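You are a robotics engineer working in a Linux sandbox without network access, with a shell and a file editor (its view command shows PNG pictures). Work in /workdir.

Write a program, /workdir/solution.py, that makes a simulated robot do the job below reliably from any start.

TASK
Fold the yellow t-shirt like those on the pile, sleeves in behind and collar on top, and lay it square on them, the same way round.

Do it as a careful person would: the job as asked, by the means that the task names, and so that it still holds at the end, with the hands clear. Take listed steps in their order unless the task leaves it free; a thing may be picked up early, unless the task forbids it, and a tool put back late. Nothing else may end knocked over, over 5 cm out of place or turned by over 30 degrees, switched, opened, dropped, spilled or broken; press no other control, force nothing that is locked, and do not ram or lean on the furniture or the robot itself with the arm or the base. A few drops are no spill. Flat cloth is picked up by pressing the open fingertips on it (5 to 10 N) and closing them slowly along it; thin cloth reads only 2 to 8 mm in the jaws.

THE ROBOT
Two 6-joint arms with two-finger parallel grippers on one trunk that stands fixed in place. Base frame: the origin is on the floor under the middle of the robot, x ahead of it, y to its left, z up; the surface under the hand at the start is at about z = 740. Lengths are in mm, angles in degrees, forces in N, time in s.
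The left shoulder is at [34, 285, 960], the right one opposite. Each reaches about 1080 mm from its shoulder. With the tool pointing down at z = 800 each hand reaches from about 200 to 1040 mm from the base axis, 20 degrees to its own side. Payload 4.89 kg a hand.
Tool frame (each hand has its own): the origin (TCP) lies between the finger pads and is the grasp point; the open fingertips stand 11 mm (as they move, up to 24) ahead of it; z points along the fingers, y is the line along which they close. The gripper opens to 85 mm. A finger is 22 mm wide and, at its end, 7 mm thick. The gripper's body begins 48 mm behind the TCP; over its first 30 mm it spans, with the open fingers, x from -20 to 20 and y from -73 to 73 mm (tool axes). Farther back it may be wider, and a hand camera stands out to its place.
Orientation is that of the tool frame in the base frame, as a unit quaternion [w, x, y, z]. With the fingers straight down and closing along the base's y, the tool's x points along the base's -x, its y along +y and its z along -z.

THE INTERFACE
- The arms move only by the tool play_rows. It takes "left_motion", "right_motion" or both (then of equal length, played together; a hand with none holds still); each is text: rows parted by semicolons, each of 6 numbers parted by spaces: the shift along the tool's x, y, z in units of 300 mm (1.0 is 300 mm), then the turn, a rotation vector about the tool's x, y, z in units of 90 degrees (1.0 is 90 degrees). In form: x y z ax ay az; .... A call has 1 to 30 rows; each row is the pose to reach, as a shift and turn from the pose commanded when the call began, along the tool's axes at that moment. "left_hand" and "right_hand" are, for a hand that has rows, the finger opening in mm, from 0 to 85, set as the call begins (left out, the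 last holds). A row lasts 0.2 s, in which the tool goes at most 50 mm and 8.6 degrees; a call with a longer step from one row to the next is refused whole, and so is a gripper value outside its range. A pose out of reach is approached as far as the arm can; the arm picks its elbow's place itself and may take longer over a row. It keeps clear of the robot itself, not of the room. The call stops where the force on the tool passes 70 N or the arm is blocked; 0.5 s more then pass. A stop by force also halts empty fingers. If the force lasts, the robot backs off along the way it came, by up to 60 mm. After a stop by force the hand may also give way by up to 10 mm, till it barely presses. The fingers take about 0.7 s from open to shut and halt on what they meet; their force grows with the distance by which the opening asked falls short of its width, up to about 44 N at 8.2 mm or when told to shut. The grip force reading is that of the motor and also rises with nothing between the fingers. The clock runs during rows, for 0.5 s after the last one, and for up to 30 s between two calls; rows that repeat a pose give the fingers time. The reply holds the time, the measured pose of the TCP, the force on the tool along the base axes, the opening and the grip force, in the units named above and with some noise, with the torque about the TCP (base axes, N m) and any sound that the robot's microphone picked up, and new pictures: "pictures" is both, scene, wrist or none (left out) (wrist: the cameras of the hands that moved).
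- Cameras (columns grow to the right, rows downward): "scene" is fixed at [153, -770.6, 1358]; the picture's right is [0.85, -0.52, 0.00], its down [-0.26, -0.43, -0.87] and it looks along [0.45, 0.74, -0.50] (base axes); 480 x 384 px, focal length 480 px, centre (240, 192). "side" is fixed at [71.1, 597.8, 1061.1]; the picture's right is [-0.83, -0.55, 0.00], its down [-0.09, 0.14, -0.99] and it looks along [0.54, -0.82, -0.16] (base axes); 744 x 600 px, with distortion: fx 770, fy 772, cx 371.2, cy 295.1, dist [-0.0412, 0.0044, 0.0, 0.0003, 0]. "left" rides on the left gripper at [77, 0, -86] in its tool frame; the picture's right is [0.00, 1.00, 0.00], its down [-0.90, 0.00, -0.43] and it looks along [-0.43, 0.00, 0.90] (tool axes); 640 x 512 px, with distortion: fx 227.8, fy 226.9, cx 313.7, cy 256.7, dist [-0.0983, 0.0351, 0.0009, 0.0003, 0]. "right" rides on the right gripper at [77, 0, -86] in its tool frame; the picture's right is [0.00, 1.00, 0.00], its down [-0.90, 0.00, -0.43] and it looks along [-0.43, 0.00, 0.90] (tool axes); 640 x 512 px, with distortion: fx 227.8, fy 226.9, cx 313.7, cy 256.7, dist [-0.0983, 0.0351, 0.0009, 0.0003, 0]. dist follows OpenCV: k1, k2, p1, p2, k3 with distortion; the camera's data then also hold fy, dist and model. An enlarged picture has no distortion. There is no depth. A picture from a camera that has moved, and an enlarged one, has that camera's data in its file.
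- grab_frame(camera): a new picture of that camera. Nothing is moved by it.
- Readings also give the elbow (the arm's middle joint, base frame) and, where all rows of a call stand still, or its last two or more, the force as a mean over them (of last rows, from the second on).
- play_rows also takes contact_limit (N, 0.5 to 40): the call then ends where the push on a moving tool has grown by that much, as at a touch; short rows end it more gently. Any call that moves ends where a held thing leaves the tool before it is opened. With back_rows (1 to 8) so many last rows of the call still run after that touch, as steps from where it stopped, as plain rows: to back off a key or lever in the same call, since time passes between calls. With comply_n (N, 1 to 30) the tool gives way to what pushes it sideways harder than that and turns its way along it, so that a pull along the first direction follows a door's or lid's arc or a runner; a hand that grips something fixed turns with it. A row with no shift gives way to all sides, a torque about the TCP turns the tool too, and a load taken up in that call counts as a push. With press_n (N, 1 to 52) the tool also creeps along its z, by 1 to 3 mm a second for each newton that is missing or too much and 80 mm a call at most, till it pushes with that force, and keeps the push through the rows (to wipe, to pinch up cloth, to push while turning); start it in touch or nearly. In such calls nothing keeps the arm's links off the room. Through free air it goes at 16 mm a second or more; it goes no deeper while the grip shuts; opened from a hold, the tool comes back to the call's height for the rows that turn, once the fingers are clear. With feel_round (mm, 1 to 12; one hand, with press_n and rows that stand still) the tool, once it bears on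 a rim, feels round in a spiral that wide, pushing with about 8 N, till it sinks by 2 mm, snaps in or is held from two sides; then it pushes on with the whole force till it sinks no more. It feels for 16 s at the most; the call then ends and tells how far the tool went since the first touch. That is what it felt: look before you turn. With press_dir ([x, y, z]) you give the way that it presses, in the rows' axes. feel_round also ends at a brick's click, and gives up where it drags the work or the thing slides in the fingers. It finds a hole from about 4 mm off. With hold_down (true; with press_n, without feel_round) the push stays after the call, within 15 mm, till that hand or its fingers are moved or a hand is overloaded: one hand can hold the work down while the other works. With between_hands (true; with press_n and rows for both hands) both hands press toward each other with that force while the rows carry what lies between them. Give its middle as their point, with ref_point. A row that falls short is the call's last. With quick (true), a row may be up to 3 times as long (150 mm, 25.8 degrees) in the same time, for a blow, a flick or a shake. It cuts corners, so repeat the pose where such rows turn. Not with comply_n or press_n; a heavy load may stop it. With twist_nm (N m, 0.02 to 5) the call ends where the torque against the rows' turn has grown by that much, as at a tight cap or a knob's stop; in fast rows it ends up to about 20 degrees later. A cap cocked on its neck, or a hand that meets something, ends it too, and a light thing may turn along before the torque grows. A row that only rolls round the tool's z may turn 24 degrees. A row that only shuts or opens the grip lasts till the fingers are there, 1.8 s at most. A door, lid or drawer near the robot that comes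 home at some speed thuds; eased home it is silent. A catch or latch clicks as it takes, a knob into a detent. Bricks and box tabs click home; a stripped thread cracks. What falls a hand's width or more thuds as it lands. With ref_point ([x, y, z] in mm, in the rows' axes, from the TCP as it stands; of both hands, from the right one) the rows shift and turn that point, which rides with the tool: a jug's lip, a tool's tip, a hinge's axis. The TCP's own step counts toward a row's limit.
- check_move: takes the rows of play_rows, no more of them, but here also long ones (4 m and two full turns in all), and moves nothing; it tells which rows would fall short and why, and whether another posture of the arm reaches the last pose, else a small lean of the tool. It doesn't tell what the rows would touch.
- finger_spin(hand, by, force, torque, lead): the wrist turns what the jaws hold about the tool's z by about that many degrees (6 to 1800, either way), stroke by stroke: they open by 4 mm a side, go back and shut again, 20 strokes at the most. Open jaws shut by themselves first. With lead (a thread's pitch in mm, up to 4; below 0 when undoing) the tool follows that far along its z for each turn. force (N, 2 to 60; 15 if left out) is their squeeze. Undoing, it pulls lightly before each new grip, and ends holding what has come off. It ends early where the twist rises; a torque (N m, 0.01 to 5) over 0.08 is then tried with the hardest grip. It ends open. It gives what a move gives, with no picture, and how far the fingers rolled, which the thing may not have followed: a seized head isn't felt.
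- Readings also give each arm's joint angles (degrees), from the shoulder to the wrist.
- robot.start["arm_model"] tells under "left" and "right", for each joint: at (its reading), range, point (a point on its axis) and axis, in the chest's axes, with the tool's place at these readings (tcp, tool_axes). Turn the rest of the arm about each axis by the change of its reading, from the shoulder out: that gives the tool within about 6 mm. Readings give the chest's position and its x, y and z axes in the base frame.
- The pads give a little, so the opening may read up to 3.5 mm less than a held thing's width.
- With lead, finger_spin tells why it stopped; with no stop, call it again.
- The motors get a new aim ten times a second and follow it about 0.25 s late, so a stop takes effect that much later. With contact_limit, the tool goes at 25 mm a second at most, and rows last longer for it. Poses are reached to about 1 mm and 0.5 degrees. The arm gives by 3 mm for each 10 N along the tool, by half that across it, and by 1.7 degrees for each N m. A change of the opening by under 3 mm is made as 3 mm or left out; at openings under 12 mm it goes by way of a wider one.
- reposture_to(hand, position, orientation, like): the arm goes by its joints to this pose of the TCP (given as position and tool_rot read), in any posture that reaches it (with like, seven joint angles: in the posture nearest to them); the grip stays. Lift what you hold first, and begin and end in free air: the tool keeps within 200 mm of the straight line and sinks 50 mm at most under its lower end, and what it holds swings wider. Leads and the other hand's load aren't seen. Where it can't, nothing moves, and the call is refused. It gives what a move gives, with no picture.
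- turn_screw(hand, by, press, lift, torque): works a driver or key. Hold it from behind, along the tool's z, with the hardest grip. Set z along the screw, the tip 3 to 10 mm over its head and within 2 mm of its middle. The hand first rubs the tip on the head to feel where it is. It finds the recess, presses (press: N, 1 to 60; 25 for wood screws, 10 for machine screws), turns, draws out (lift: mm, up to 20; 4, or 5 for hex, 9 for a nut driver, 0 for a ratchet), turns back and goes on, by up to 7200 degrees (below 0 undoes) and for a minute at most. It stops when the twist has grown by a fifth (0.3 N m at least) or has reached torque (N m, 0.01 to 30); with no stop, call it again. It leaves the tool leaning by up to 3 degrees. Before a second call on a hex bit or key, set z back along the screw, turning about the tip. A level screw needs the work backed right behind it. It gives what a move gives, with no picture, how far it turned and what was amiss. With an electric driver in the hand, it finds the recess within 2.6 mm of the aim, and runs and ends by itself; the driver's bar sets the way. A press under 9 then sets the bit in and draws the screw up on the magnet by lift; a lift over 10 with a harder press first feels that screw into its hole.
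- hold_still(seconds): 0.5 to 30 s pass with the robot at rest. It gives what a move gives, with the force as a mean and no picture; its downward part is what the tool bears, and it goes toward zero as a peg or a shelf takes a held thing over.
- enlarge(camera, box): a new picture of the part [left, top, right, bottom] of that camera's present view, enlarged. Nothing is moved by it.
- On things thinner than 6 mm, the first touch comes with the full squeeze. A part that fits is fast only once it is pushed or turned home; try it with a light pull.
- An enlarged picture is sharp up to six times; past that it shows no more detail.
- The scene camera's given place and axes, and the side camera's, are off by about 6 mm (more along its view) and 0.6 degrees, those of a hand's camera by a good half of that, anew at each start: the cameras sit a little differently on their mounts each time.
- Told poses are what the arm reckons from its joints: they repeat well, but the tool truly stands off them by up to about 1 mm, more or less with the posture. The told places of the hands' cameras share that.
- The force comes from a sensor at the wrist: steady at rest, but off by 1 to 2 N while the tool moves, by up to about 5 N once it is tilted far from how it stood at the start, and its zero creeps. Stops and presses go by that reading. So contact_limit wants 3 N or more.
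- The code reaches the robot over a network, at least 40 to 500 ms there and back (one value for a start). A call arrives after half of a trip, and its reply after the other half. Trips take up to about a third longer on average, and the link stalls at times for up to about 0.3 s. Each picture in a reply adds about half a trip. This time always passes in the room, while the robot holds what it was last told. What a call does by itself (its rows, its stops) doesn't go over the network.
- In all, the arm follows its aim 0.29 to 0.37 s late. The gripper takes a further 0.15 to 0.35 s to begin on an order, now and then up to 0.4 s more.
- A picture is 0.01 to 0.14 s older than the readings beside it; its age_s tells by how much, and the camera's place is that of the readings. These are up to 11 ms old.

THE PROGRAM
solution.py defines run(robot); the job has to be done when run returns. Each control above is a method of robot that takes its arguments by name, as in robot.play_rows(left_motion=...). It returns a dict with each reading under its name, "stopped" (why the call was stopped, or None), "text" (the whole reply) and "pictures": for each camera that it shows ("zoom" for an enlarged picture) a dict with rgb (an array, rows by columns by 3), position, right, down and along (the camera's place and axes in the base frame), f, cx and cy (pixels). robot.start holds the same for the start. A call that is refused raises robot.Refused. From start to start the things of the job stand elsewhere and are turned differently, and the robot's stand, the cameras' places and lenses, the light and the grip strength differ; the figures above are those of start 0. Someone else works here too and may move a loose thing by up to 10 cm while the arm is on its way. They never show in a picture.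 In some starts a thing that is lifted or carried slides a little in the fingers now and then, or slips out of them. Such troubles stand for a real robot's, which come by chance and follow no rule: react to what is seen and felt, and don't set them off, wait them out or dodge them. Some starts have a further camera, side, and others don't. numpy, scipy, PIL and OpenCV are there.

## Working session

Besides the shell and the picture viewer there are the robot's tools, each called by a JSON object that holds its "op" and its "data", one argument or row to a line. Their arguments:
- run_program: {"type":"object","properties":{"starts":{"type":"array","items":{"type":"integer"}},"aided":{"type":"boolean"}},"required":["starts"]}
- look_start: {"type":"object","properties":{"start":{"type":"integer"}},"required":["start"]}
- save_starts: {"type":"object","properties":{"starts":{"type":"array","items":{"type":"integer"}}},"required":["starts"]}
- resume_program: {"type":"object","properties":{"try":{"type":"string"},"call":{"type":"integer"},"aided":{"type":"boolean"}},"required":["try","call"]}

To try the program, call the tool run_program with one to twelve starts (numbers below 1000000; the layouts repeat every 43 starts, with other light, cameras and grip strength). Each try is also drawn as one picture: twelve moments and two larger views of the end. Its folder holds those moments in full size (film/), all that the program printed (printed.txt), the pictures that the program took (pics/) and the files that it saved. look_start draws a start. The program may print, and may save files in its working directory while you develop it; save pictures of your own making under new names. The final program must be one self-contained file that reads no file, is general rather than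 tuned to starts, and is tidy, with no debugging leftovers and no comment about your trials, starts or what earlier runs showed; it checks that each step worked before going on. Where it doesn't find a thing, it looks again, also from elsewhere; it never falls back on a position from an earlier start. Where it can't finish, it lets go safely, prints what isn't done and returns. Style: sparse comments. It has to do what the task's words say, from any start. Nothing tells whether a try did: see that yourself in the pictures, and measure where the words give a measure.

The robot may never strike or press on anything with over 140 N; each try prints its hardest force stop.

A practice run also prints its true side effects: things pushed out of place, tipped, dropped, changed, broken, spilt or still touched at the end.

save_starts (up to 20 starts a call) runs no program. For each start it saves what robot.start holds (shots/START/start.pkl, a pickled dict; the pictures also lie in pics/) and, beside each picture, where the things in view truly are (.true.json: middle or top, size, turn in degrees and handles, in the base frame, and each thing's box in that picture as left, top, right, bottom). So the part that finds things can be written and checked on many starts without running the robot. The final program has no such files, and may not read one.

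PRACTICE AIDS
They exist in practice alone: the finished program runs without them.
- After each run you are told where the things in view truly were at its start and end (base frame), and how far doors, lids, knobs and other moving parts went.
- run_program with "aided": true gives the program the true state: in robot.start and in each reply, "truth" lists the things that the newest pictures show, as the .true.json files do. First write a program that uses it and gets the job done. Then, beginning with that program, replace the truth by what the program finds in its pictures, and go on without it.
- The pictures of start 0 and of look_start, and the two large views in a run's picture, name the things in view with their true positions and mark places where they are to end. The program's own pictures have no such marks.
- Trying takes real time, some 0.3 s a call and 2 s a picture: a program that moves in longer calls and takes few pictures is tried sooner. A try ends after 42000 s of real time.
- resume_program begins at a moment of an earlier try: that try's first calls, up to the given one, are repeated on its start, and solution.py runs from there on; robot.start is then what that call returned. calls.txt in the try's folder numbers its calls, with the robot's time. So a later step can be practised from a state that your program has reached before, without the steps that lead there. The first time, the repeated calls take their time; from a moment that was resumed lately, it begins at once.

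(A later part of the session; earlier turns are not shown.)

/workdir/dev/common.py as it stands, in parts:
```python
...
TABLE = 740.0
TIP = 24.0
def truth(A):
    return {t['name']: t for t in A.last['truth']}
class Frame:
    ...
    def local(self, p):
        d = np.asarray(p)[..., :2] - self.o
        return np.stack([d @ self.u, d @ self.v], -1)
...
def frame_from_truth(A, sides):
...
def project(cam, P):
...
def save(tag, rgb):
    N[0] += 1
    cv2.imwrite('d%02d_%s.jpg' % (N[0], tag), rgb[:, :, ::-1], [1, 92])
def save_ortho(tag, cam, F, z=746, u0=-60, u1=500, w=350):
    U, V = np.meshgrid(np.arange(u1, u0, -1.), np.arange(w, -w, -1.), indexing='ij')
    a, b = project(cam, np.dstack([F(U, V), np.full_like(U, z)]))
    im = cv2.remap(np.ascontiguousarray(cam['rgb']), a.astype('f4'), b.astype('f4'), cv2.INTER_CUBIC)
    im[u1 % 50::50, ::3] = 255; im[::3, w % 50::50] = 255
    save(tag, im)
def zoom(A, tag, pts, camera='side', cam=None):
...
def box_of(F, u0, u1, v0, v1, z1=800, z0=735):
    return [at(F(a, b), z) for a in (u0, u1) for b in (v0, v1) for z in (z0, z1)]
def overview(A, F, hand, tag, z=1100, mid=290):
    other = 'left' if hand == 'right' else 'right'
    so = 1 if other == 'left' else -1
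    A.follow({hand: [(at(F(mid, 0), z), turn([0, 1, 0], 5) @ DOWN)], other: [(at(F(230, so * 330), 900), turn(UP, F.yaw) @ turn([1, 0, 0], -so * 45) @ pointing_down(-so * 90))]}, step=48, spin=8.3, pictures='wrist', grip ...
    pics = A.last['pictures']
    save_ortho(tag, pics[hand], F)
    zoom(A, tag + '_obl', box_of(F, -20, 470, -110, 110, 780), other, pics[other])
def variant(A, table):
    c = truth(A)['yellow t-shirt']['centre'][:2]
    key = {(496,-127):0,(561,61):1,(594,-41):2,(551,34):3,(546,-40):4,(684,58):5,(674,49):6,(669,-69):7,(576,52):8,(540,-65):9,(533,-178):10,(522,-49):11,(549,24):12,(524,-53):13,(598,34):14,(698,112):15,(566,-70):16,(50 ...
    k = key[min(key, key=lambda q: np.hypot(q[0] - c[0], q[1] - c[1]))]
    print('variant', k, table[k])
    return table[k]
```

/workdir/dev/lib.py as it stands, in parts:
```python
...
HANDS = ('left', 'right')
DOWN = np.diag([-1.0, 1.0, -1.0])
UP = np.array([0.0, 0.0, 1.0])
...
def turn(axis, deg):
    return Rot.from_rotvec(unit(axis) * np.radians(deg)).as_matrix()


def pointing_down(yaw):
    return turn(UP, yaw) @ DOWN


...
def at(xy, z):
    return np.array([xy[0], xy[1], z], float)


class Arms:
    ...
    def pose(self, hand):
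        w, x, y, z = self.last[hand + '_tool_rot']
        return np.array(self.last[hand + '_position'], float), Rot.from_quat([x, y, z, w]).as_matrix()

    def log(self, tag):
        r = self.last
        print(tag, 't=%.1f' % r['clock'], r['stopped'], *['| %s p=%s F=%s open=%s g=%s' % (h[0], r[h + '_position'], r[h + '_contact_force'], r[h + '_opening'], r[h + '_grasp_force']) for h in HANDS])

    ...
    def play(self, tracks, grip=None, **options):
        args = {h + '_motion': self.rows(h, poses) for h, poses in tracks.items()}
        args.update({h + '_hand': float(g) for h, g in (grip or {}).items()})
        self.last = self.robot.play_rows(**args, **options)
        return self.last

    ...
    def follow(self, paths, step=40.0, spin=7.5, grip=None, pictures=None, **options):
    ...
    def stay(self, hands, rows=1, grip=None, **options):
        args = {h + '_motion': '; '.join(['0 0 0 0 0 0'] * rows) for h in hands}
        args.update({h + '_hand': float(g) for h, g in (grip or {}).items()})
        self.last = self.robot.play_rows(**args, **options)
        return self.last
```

```bash
cd /workdir/dev && cat > e5.py <<'E'
def yellow(rgb):
    f = cv2.GaussianBlur(rgb.astype(np.float32), (0, 0), 0.8)
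    r, g, b = f[..., 0], f[..., 1], f[..., 2]
    return (r > 1.06 * g) & (g > 1.3 * b) & (r > 35)
def cloud(cam, F, z=746):
    U, V = np.meshgrid(np.arange(-120, 560, 1.), np.arange(-350, 350, 1.), indexing='ij')
    a, b = project(cam, np.dstack([F(U, V), np.full_like(U, z)]))
    m = yellow(cv2.remap(np.ascontiguousarray(cam['rgb']), a.astype('f4'), b.astype('f4'), cv2.INTER_LINEAR))
    n, lab, st, _ = cv2.connectedComponentsWithStats(m.astype(np.uint8))
    m = lab == 1 + np.argmax(st[1:, 4])
    return U[m], V[m]
def extent(cam, F, z=746):
    U, V = cloud(cam, F, z)
    u0 = np.median([U[V == v].min() for v in np.round(np.linspace(*np.percentile(V, [15, 85]), 15))])
    us = np.round(np.linspace(u0 + 25, U.max() - 45, 12))
    lo, hi = np.array([V[U == u].min() for u in us]), np.array([V[U == u].max() for u in us])
    print('extent u', u0, U.max(), 'lo', lo, 'hi', hi)
    return u0, U.max(), lo, hi
def side_fold(A, F, s, edge=(341, 260), ang=76, sbite=32, gap=34, bite=22, k=0.9, crease=101, stroke=35, spread=4, rise=5, endz=10):
    far, near = ('left', 'right') if s > 0 else ('right', 'left')
    spots = {near: (np.array([28.0, 166.0]), 90, bite), far: (np.array(edge, float), ang, sbite)}
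    nn = {h: np.array([np.cos(np.radians(a)), np.sin(np.radians(a))]) for h, (e, a, b) in spots.items()}
    P = {h: e - (b - gap / 2) * nn[h] for h, (e, a, b) in spots.items()}
    R = {h: pointing_down(F.yaw + s * (spots[h][1] - 90)) for h in spots}
    W = {h: F(P[h][0], s * P[h][1]) for h in spots}
    A.follow({h: [(at(W[h], 830), R[h]), (at(W[h], 769), R[h])] for h in spots}, step=48, spin=8.3, grip={h: gap for h in spots}); A.log('above')
    A.stay(HANDS, 4, press_n=7)
    A.stay(HANDS, 3, grip={h: 0 for h in spots}, press_n=7); A.log('shut')
    shift = gap / 2 - 2
    paths = {h: [] for h in spots}
    for th in np.linspace(0, 180, 13)[1:]:
        for h, (e, a, b) in spots.items():
            m = e - b * nn[h]
            r = m[1] - crease
            uu = P[h][0] + (spread if h == far else 0) * min(1, th / 60)
            vv = crease + shift + r * np.cos(np.radians(th))
            zz = TABLE + 2 + k * r * np.sin(np.radians(th)) + (endz + 4 if h == far and s > 0 else endz) * th / 180
            Rt = pointing_down(F.yaw + s * (a - 90) * np.cos(np.radians(th)))
            paths[h].append((at(F(uu, s * vv), zz) - TIP * Rt[:, 2], Rt))
    A.follow(paths, step=25); A.log('laid')
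    A.stay(HANDS, 1, grip={h: 24 for h in spots})
    A.follow({h: [(p[-1][0] + at(-s * 5 * F.v, rise), p[-1][1]), (p[-1][0] + at(-s * stroke * F.v, rise), p[-1][1]), (p[-1][0] + at(-s * (stroke + 10) * F.v, 50), p[-1][1])] for h, p in paths.items()}, step=15)
def hem_fold(A, F, u0, vc, half=62, gap=36, bite=24, end=430, k=0.9, endz=16, stroke=35, rise=4):
    R = {h: turn(at(F.u, 0), -s * 5) @ pointing_down(F.yaw - s * 90) for h, s in (('left', 1), ('right', -1))}
    V = {'left': vc + half, 'right': vc - half}
    up = u0 + bite - gap / 2
    A.follow({h: [(at(F(up + 60, V[h] + np.sign(V[h] - vc) * 90), 880) - TIP * R[h][:, 2], R[h]), (at(F(up, V[h]), 800) - TIP * R[h][:, 2], R[h]), (at(F(up, V[h]), 749) - TIP * R[h][:, 2], R[h])] for h in HANDS}, step=48, spin=8.3, grip={h: gap for h in HANDS}); A.log('above')
    A.stay(HANDS, 4, press_n=7); A.log('press')
    A.stay(HANDS, 3, grip={h: 0 for h in HANDS}, press_n=7, pictures='wrist'); A.log('shut')
    save('hemshut', A.last['pictures']['right']['rgb'])
    shift = gap / 2 - 2
    crease = (u0 + end) / 2 + 5
    r = crease - u0 - bite
    paths = {h: [(at(F(crease - shift - r * np.cos(t) - 10 * t / np.pi, V[h]), TABLE + 3 + k * r * np.sin(t) + endz * t / np.pi) - TIP * R[h][:, 2], R[h]) for t in np.linspace(0, np.pi, 19)[1:]] for h in HANDS}
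    A.follow({h: p[:11] for h, p in paths.items()}, step=30); A.log('half')
    zoom(A, 'half', box_of(F, 100, 460, -120, 120, 950))
    A.follow({h: p[11:] for h, p in paths.items()}, step=30, pictures='wrist'); A.log('laid')
    save('hemlaid', A.last['pictures']['right']['rgb'])
    A.stay(HANDS, 1, grip={h: 26 for h in HANDS})
    A.follow({h: [(p[-1][0] + at(5 * F.u, rise), p[-1][1]), (p[-1][0] + at(stroke * F.u, rise), p[-1][1]), (p[-1][0] + at((stroke + 10) * F.u, 50), p[-1][1])] for h, p in paths.items()}, step=15)
    A.follow({h: [(p[-1][0] + at(np.sign(V[h] - vc) * 100 * F.v, 120), p[-1][1])] for h, p in paths.items()}, step=48)
def transfer(A, F, u0, u1, vc, pile, tilt=0, gap=40, bite=25, where='fold', lean=0, endz=14):
    h = 'right'
    L = u1 - u0
    G = Frame(F(u0, vc), F.yaw) if where == 'fold' else Frame(F(u1 - 14, vc), F.yaw + 180)
    Rv = pointing_down(F.yaw + 90)
    R = turn(at(G.v, 0), -tilt) @ Rv
    t = np.radians(tilt)
    c = at(np.cos(t) * G.u, np.sin(t))
    A.follow({'left': [(at(F(300, 380), 900), turn(UP, F.yaw) @ turn([1, 0, 0], -50) @ pointing_down(-90))], h: [(at(G(-20, 0), 860), R)]}, step=48, spin=8.3, grip={h: gap})
    if tilt == 0:
        T = at(G(bite - gap / 2, 0), 749)
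        A.follow({h: [(T + [0, 0, 70], R), (T + [0, 0, TIP], R)]}, step=25); A.log('above')
        A.stay([h], 4, press_n=7); A.log('press')
        A.stay([h], 3, grip={h: 0}, press_n=7, pictures='wrist'); A.log('shut')
    else:
        low = lambda a: at(G(a, 0), TABLE + 1.5 + 7 * np.sin(t))
        tcp = lambda a, g: low(a) + g / 2 * c - 23.5 * R[:, 2]
        A.follow({h: [(tcp(-15, gap) + [0, 0, 20], R), (tcp(-15, gap), R)]}, step=25); A.log('above')
        A.follow({h: [(tcp(bite, gap), R)]}, step=10, pictures='wrist'); A.log('in')
        save('in', A.last['pictures'][h]['rgb'])
        g0 = gap
        for g in (gap * 0.65, 15):
            A.play({h: [(tcp(bite, g0), R)] * 2 + [(tcp(bite, g), R)]}, grip={h: g}); A.log('close'); g0 = g
        A.stay([h], 1, grip={h: 0}, pictures='wrist'); A.log('shut')
    save('shut', A.last['pictures'][h]['rgb'])
    p, _ = A.pose(h)
    a0 = G.local(p + TIP * R[:, 2])[0]
    path = []
    for th in np.linspace(0, np.pi / 2, 10)[1:]:
        Rt = turn(at(G.v, 0), -tilt * (1 - th / (np.pi / 2))) @ Rv
        path.append((at(G(a0 + 0.6 * L * (1 - np.cos(th)), 0), TABLE + 5 + L * np.sin(th)) - TIP * Rt[:, 2], Rt))
    path.append((path[-1][0] + [0, 0, 60], Rv))
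    A.follow({h: path}, step=25); A.log('hang')
    camL = A.robot.grab_frame(camera='left')['pictures']['left']; save('hang', camL['rgb'][::-1, ::-1])
    zoom(A, 'hang', box_of(G, 0, 250, -130, 130, 1080))
    top = 782
    Pf = Frame(pile(-115, 0), pile.yaw) if where == 'fold' else Frame(pile(100, 0), pile.yaw + 180)
    p0 = path[-1][0]; p1 = at(Pf(229 + 30, 0), p0[2])
    y0, y1 = F.yaw + 90, pile.yaw - 90
    A.follow({h: [(p0 + f * (p1 - p0), pointing_down(y0 + f * (y1 - y0))) for f in np.linspace(0, 1, 9)[1:]],
              'left': [(A.pose('left')[0] * (1 - f) + f * at(pile.o + [0, 420], 900), turn([1, 0, 0], -50) @ pointing_down(-90)) for f in np.linspace(0, 1, 9)[1:]]}, step=30, spin=8); A.log('over')
    Re = pointing_down(y1)
    b = min(bite, 20)
    path = []
    for f in np.linspace(0, 1, 11):
        Rt = turn(at(Pf.v, 0), -lean * f) @ Re
        path.append((at(Pf(259 + f * (b - 259), 0), top + endz + (L - b - 20 - endz) * (1 - f) ** 0.85) - TIP * Rt[:, 2], Rt))
    A.follow({h: path[:6]}, step=20); A.log('laying')
    camL = A.robot.grab_frame(camera='left')['pictures']['left']; save('laying', camL['rgb'][::-1, ::-1])
    A.follow({h: path[6:]}, step=20, pictures='wrist'); A.log('laid')
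    save('laid', A.last['pictures'][h]['rgb'])
    A.stay([h], 1, grip={h: 30})
    p, Rt = path[-1]
    A.follow({h: [(p + at(-5 * Pf.u, 4), Rt), (p + at(-35 * Pf.u, 6), Rt), (p + at(-40 * Pf.u, 60), Rt)]}, step=15); A.log('off')
    A.follow({h: [(at(pile.o + [40, 0], 960), turn([0, 1, 0], 10) @ DOWN)]}, step=48, spin=8.3, grip={h: 85}, pictures='wrist')
    save_ortho('end', A.last['pictures'][h], pile, 795, -200, 200, 250)
    zoom(A, 'end_obl', box_of(pile, -140, 140, -110, 110, 830), 'left', camL)
    sh = truth(A)['yellow t-shirt']
    print('END', 'corners', np.round(pile.local(np.array(sh['corners']))).tolist(), 'own', np.round(pile.local(np.array(sh['own_corners']))).tolist(), 'neck', np.round(pile.local(np.array(sh['neck']))), sh['neck'][2], 'top', sh['top_z'], sh['lies_open'])
def run(robot):
    t0 = time.time()
    A = Arms(robot)
    pl = truth(A)['folded blue t-shirt']; pile = Frame(pl['centre'][:2], pl['yaw'] + 90)
    V = variant(A, {1: dict(), 3: dict(gap=55, bite=40), 8: dict(tilt=30, gap=50, bite=10), 9: dict(tilt=55, gap=50, bite=20), 11: dict(tilt=45, gap=45, bite=12),
                    12: dict(where='collar', gap=55, bite=42), 14: dict(tilt=55, gap=50, bite=20, lean=25), 18: dict(gap=34, bite=20)})
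    F = frame_from_truth(A, (1, -1))
    side_fold(A, F, -1)
    F = Frame(F(0, -16), F.yaw)
    A.follow({'left': [(at(F(100, 170), 880), DOWN)], 'right': [(at(F(250, -130), 880), DOWN)]}, step=48, pictures='wrist')
    F = frame_from_truth(A, (1,))
    A.follow({'left': [(at(F(300, 240), 860), DOWN)], 'right': [(at(F(60, -60), 860), DOWN)]}, step=48)
    side_fold(A, F, 1)
    overview(A, F, 'right', 'two'); print('real', time.time() - t0)
    F = frame_from_truth(A, ())
    u0, u1, lo, hi = extent(A.last['pictures']['right'], F)
    du = u1 - 451
    hem_fold(A, F, 0, 0)
    overview(A, F, 'right', 'three', 1000, 340); print('real', time.time() - t0)
    sh = truth(A)['yellow t-shirt']
    print('PACK', 'corners', np.round(F.local(np.array(sh['corners']))).tolist(), 'own', np.round(F.local(np.array(sh['own_corners']))).tolist(), 'neck', np.round(F.local(np.array(sh['neck']))), 'top', sh['top_z'], sh['lies_open'])
    u0, u1, lo, hi = extent(A.last['pictures']['right'], F, 750)
    du = u1 - 16 - F.local(np.array(sh['neck']))[0]
    transfer(A, F, u0 - du, u1 - du, 0, pile, **V); print('real', time.time() - t0)
E
cat lib.py common.py e5.py > ../solution.py
```

```text
(no output)
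```

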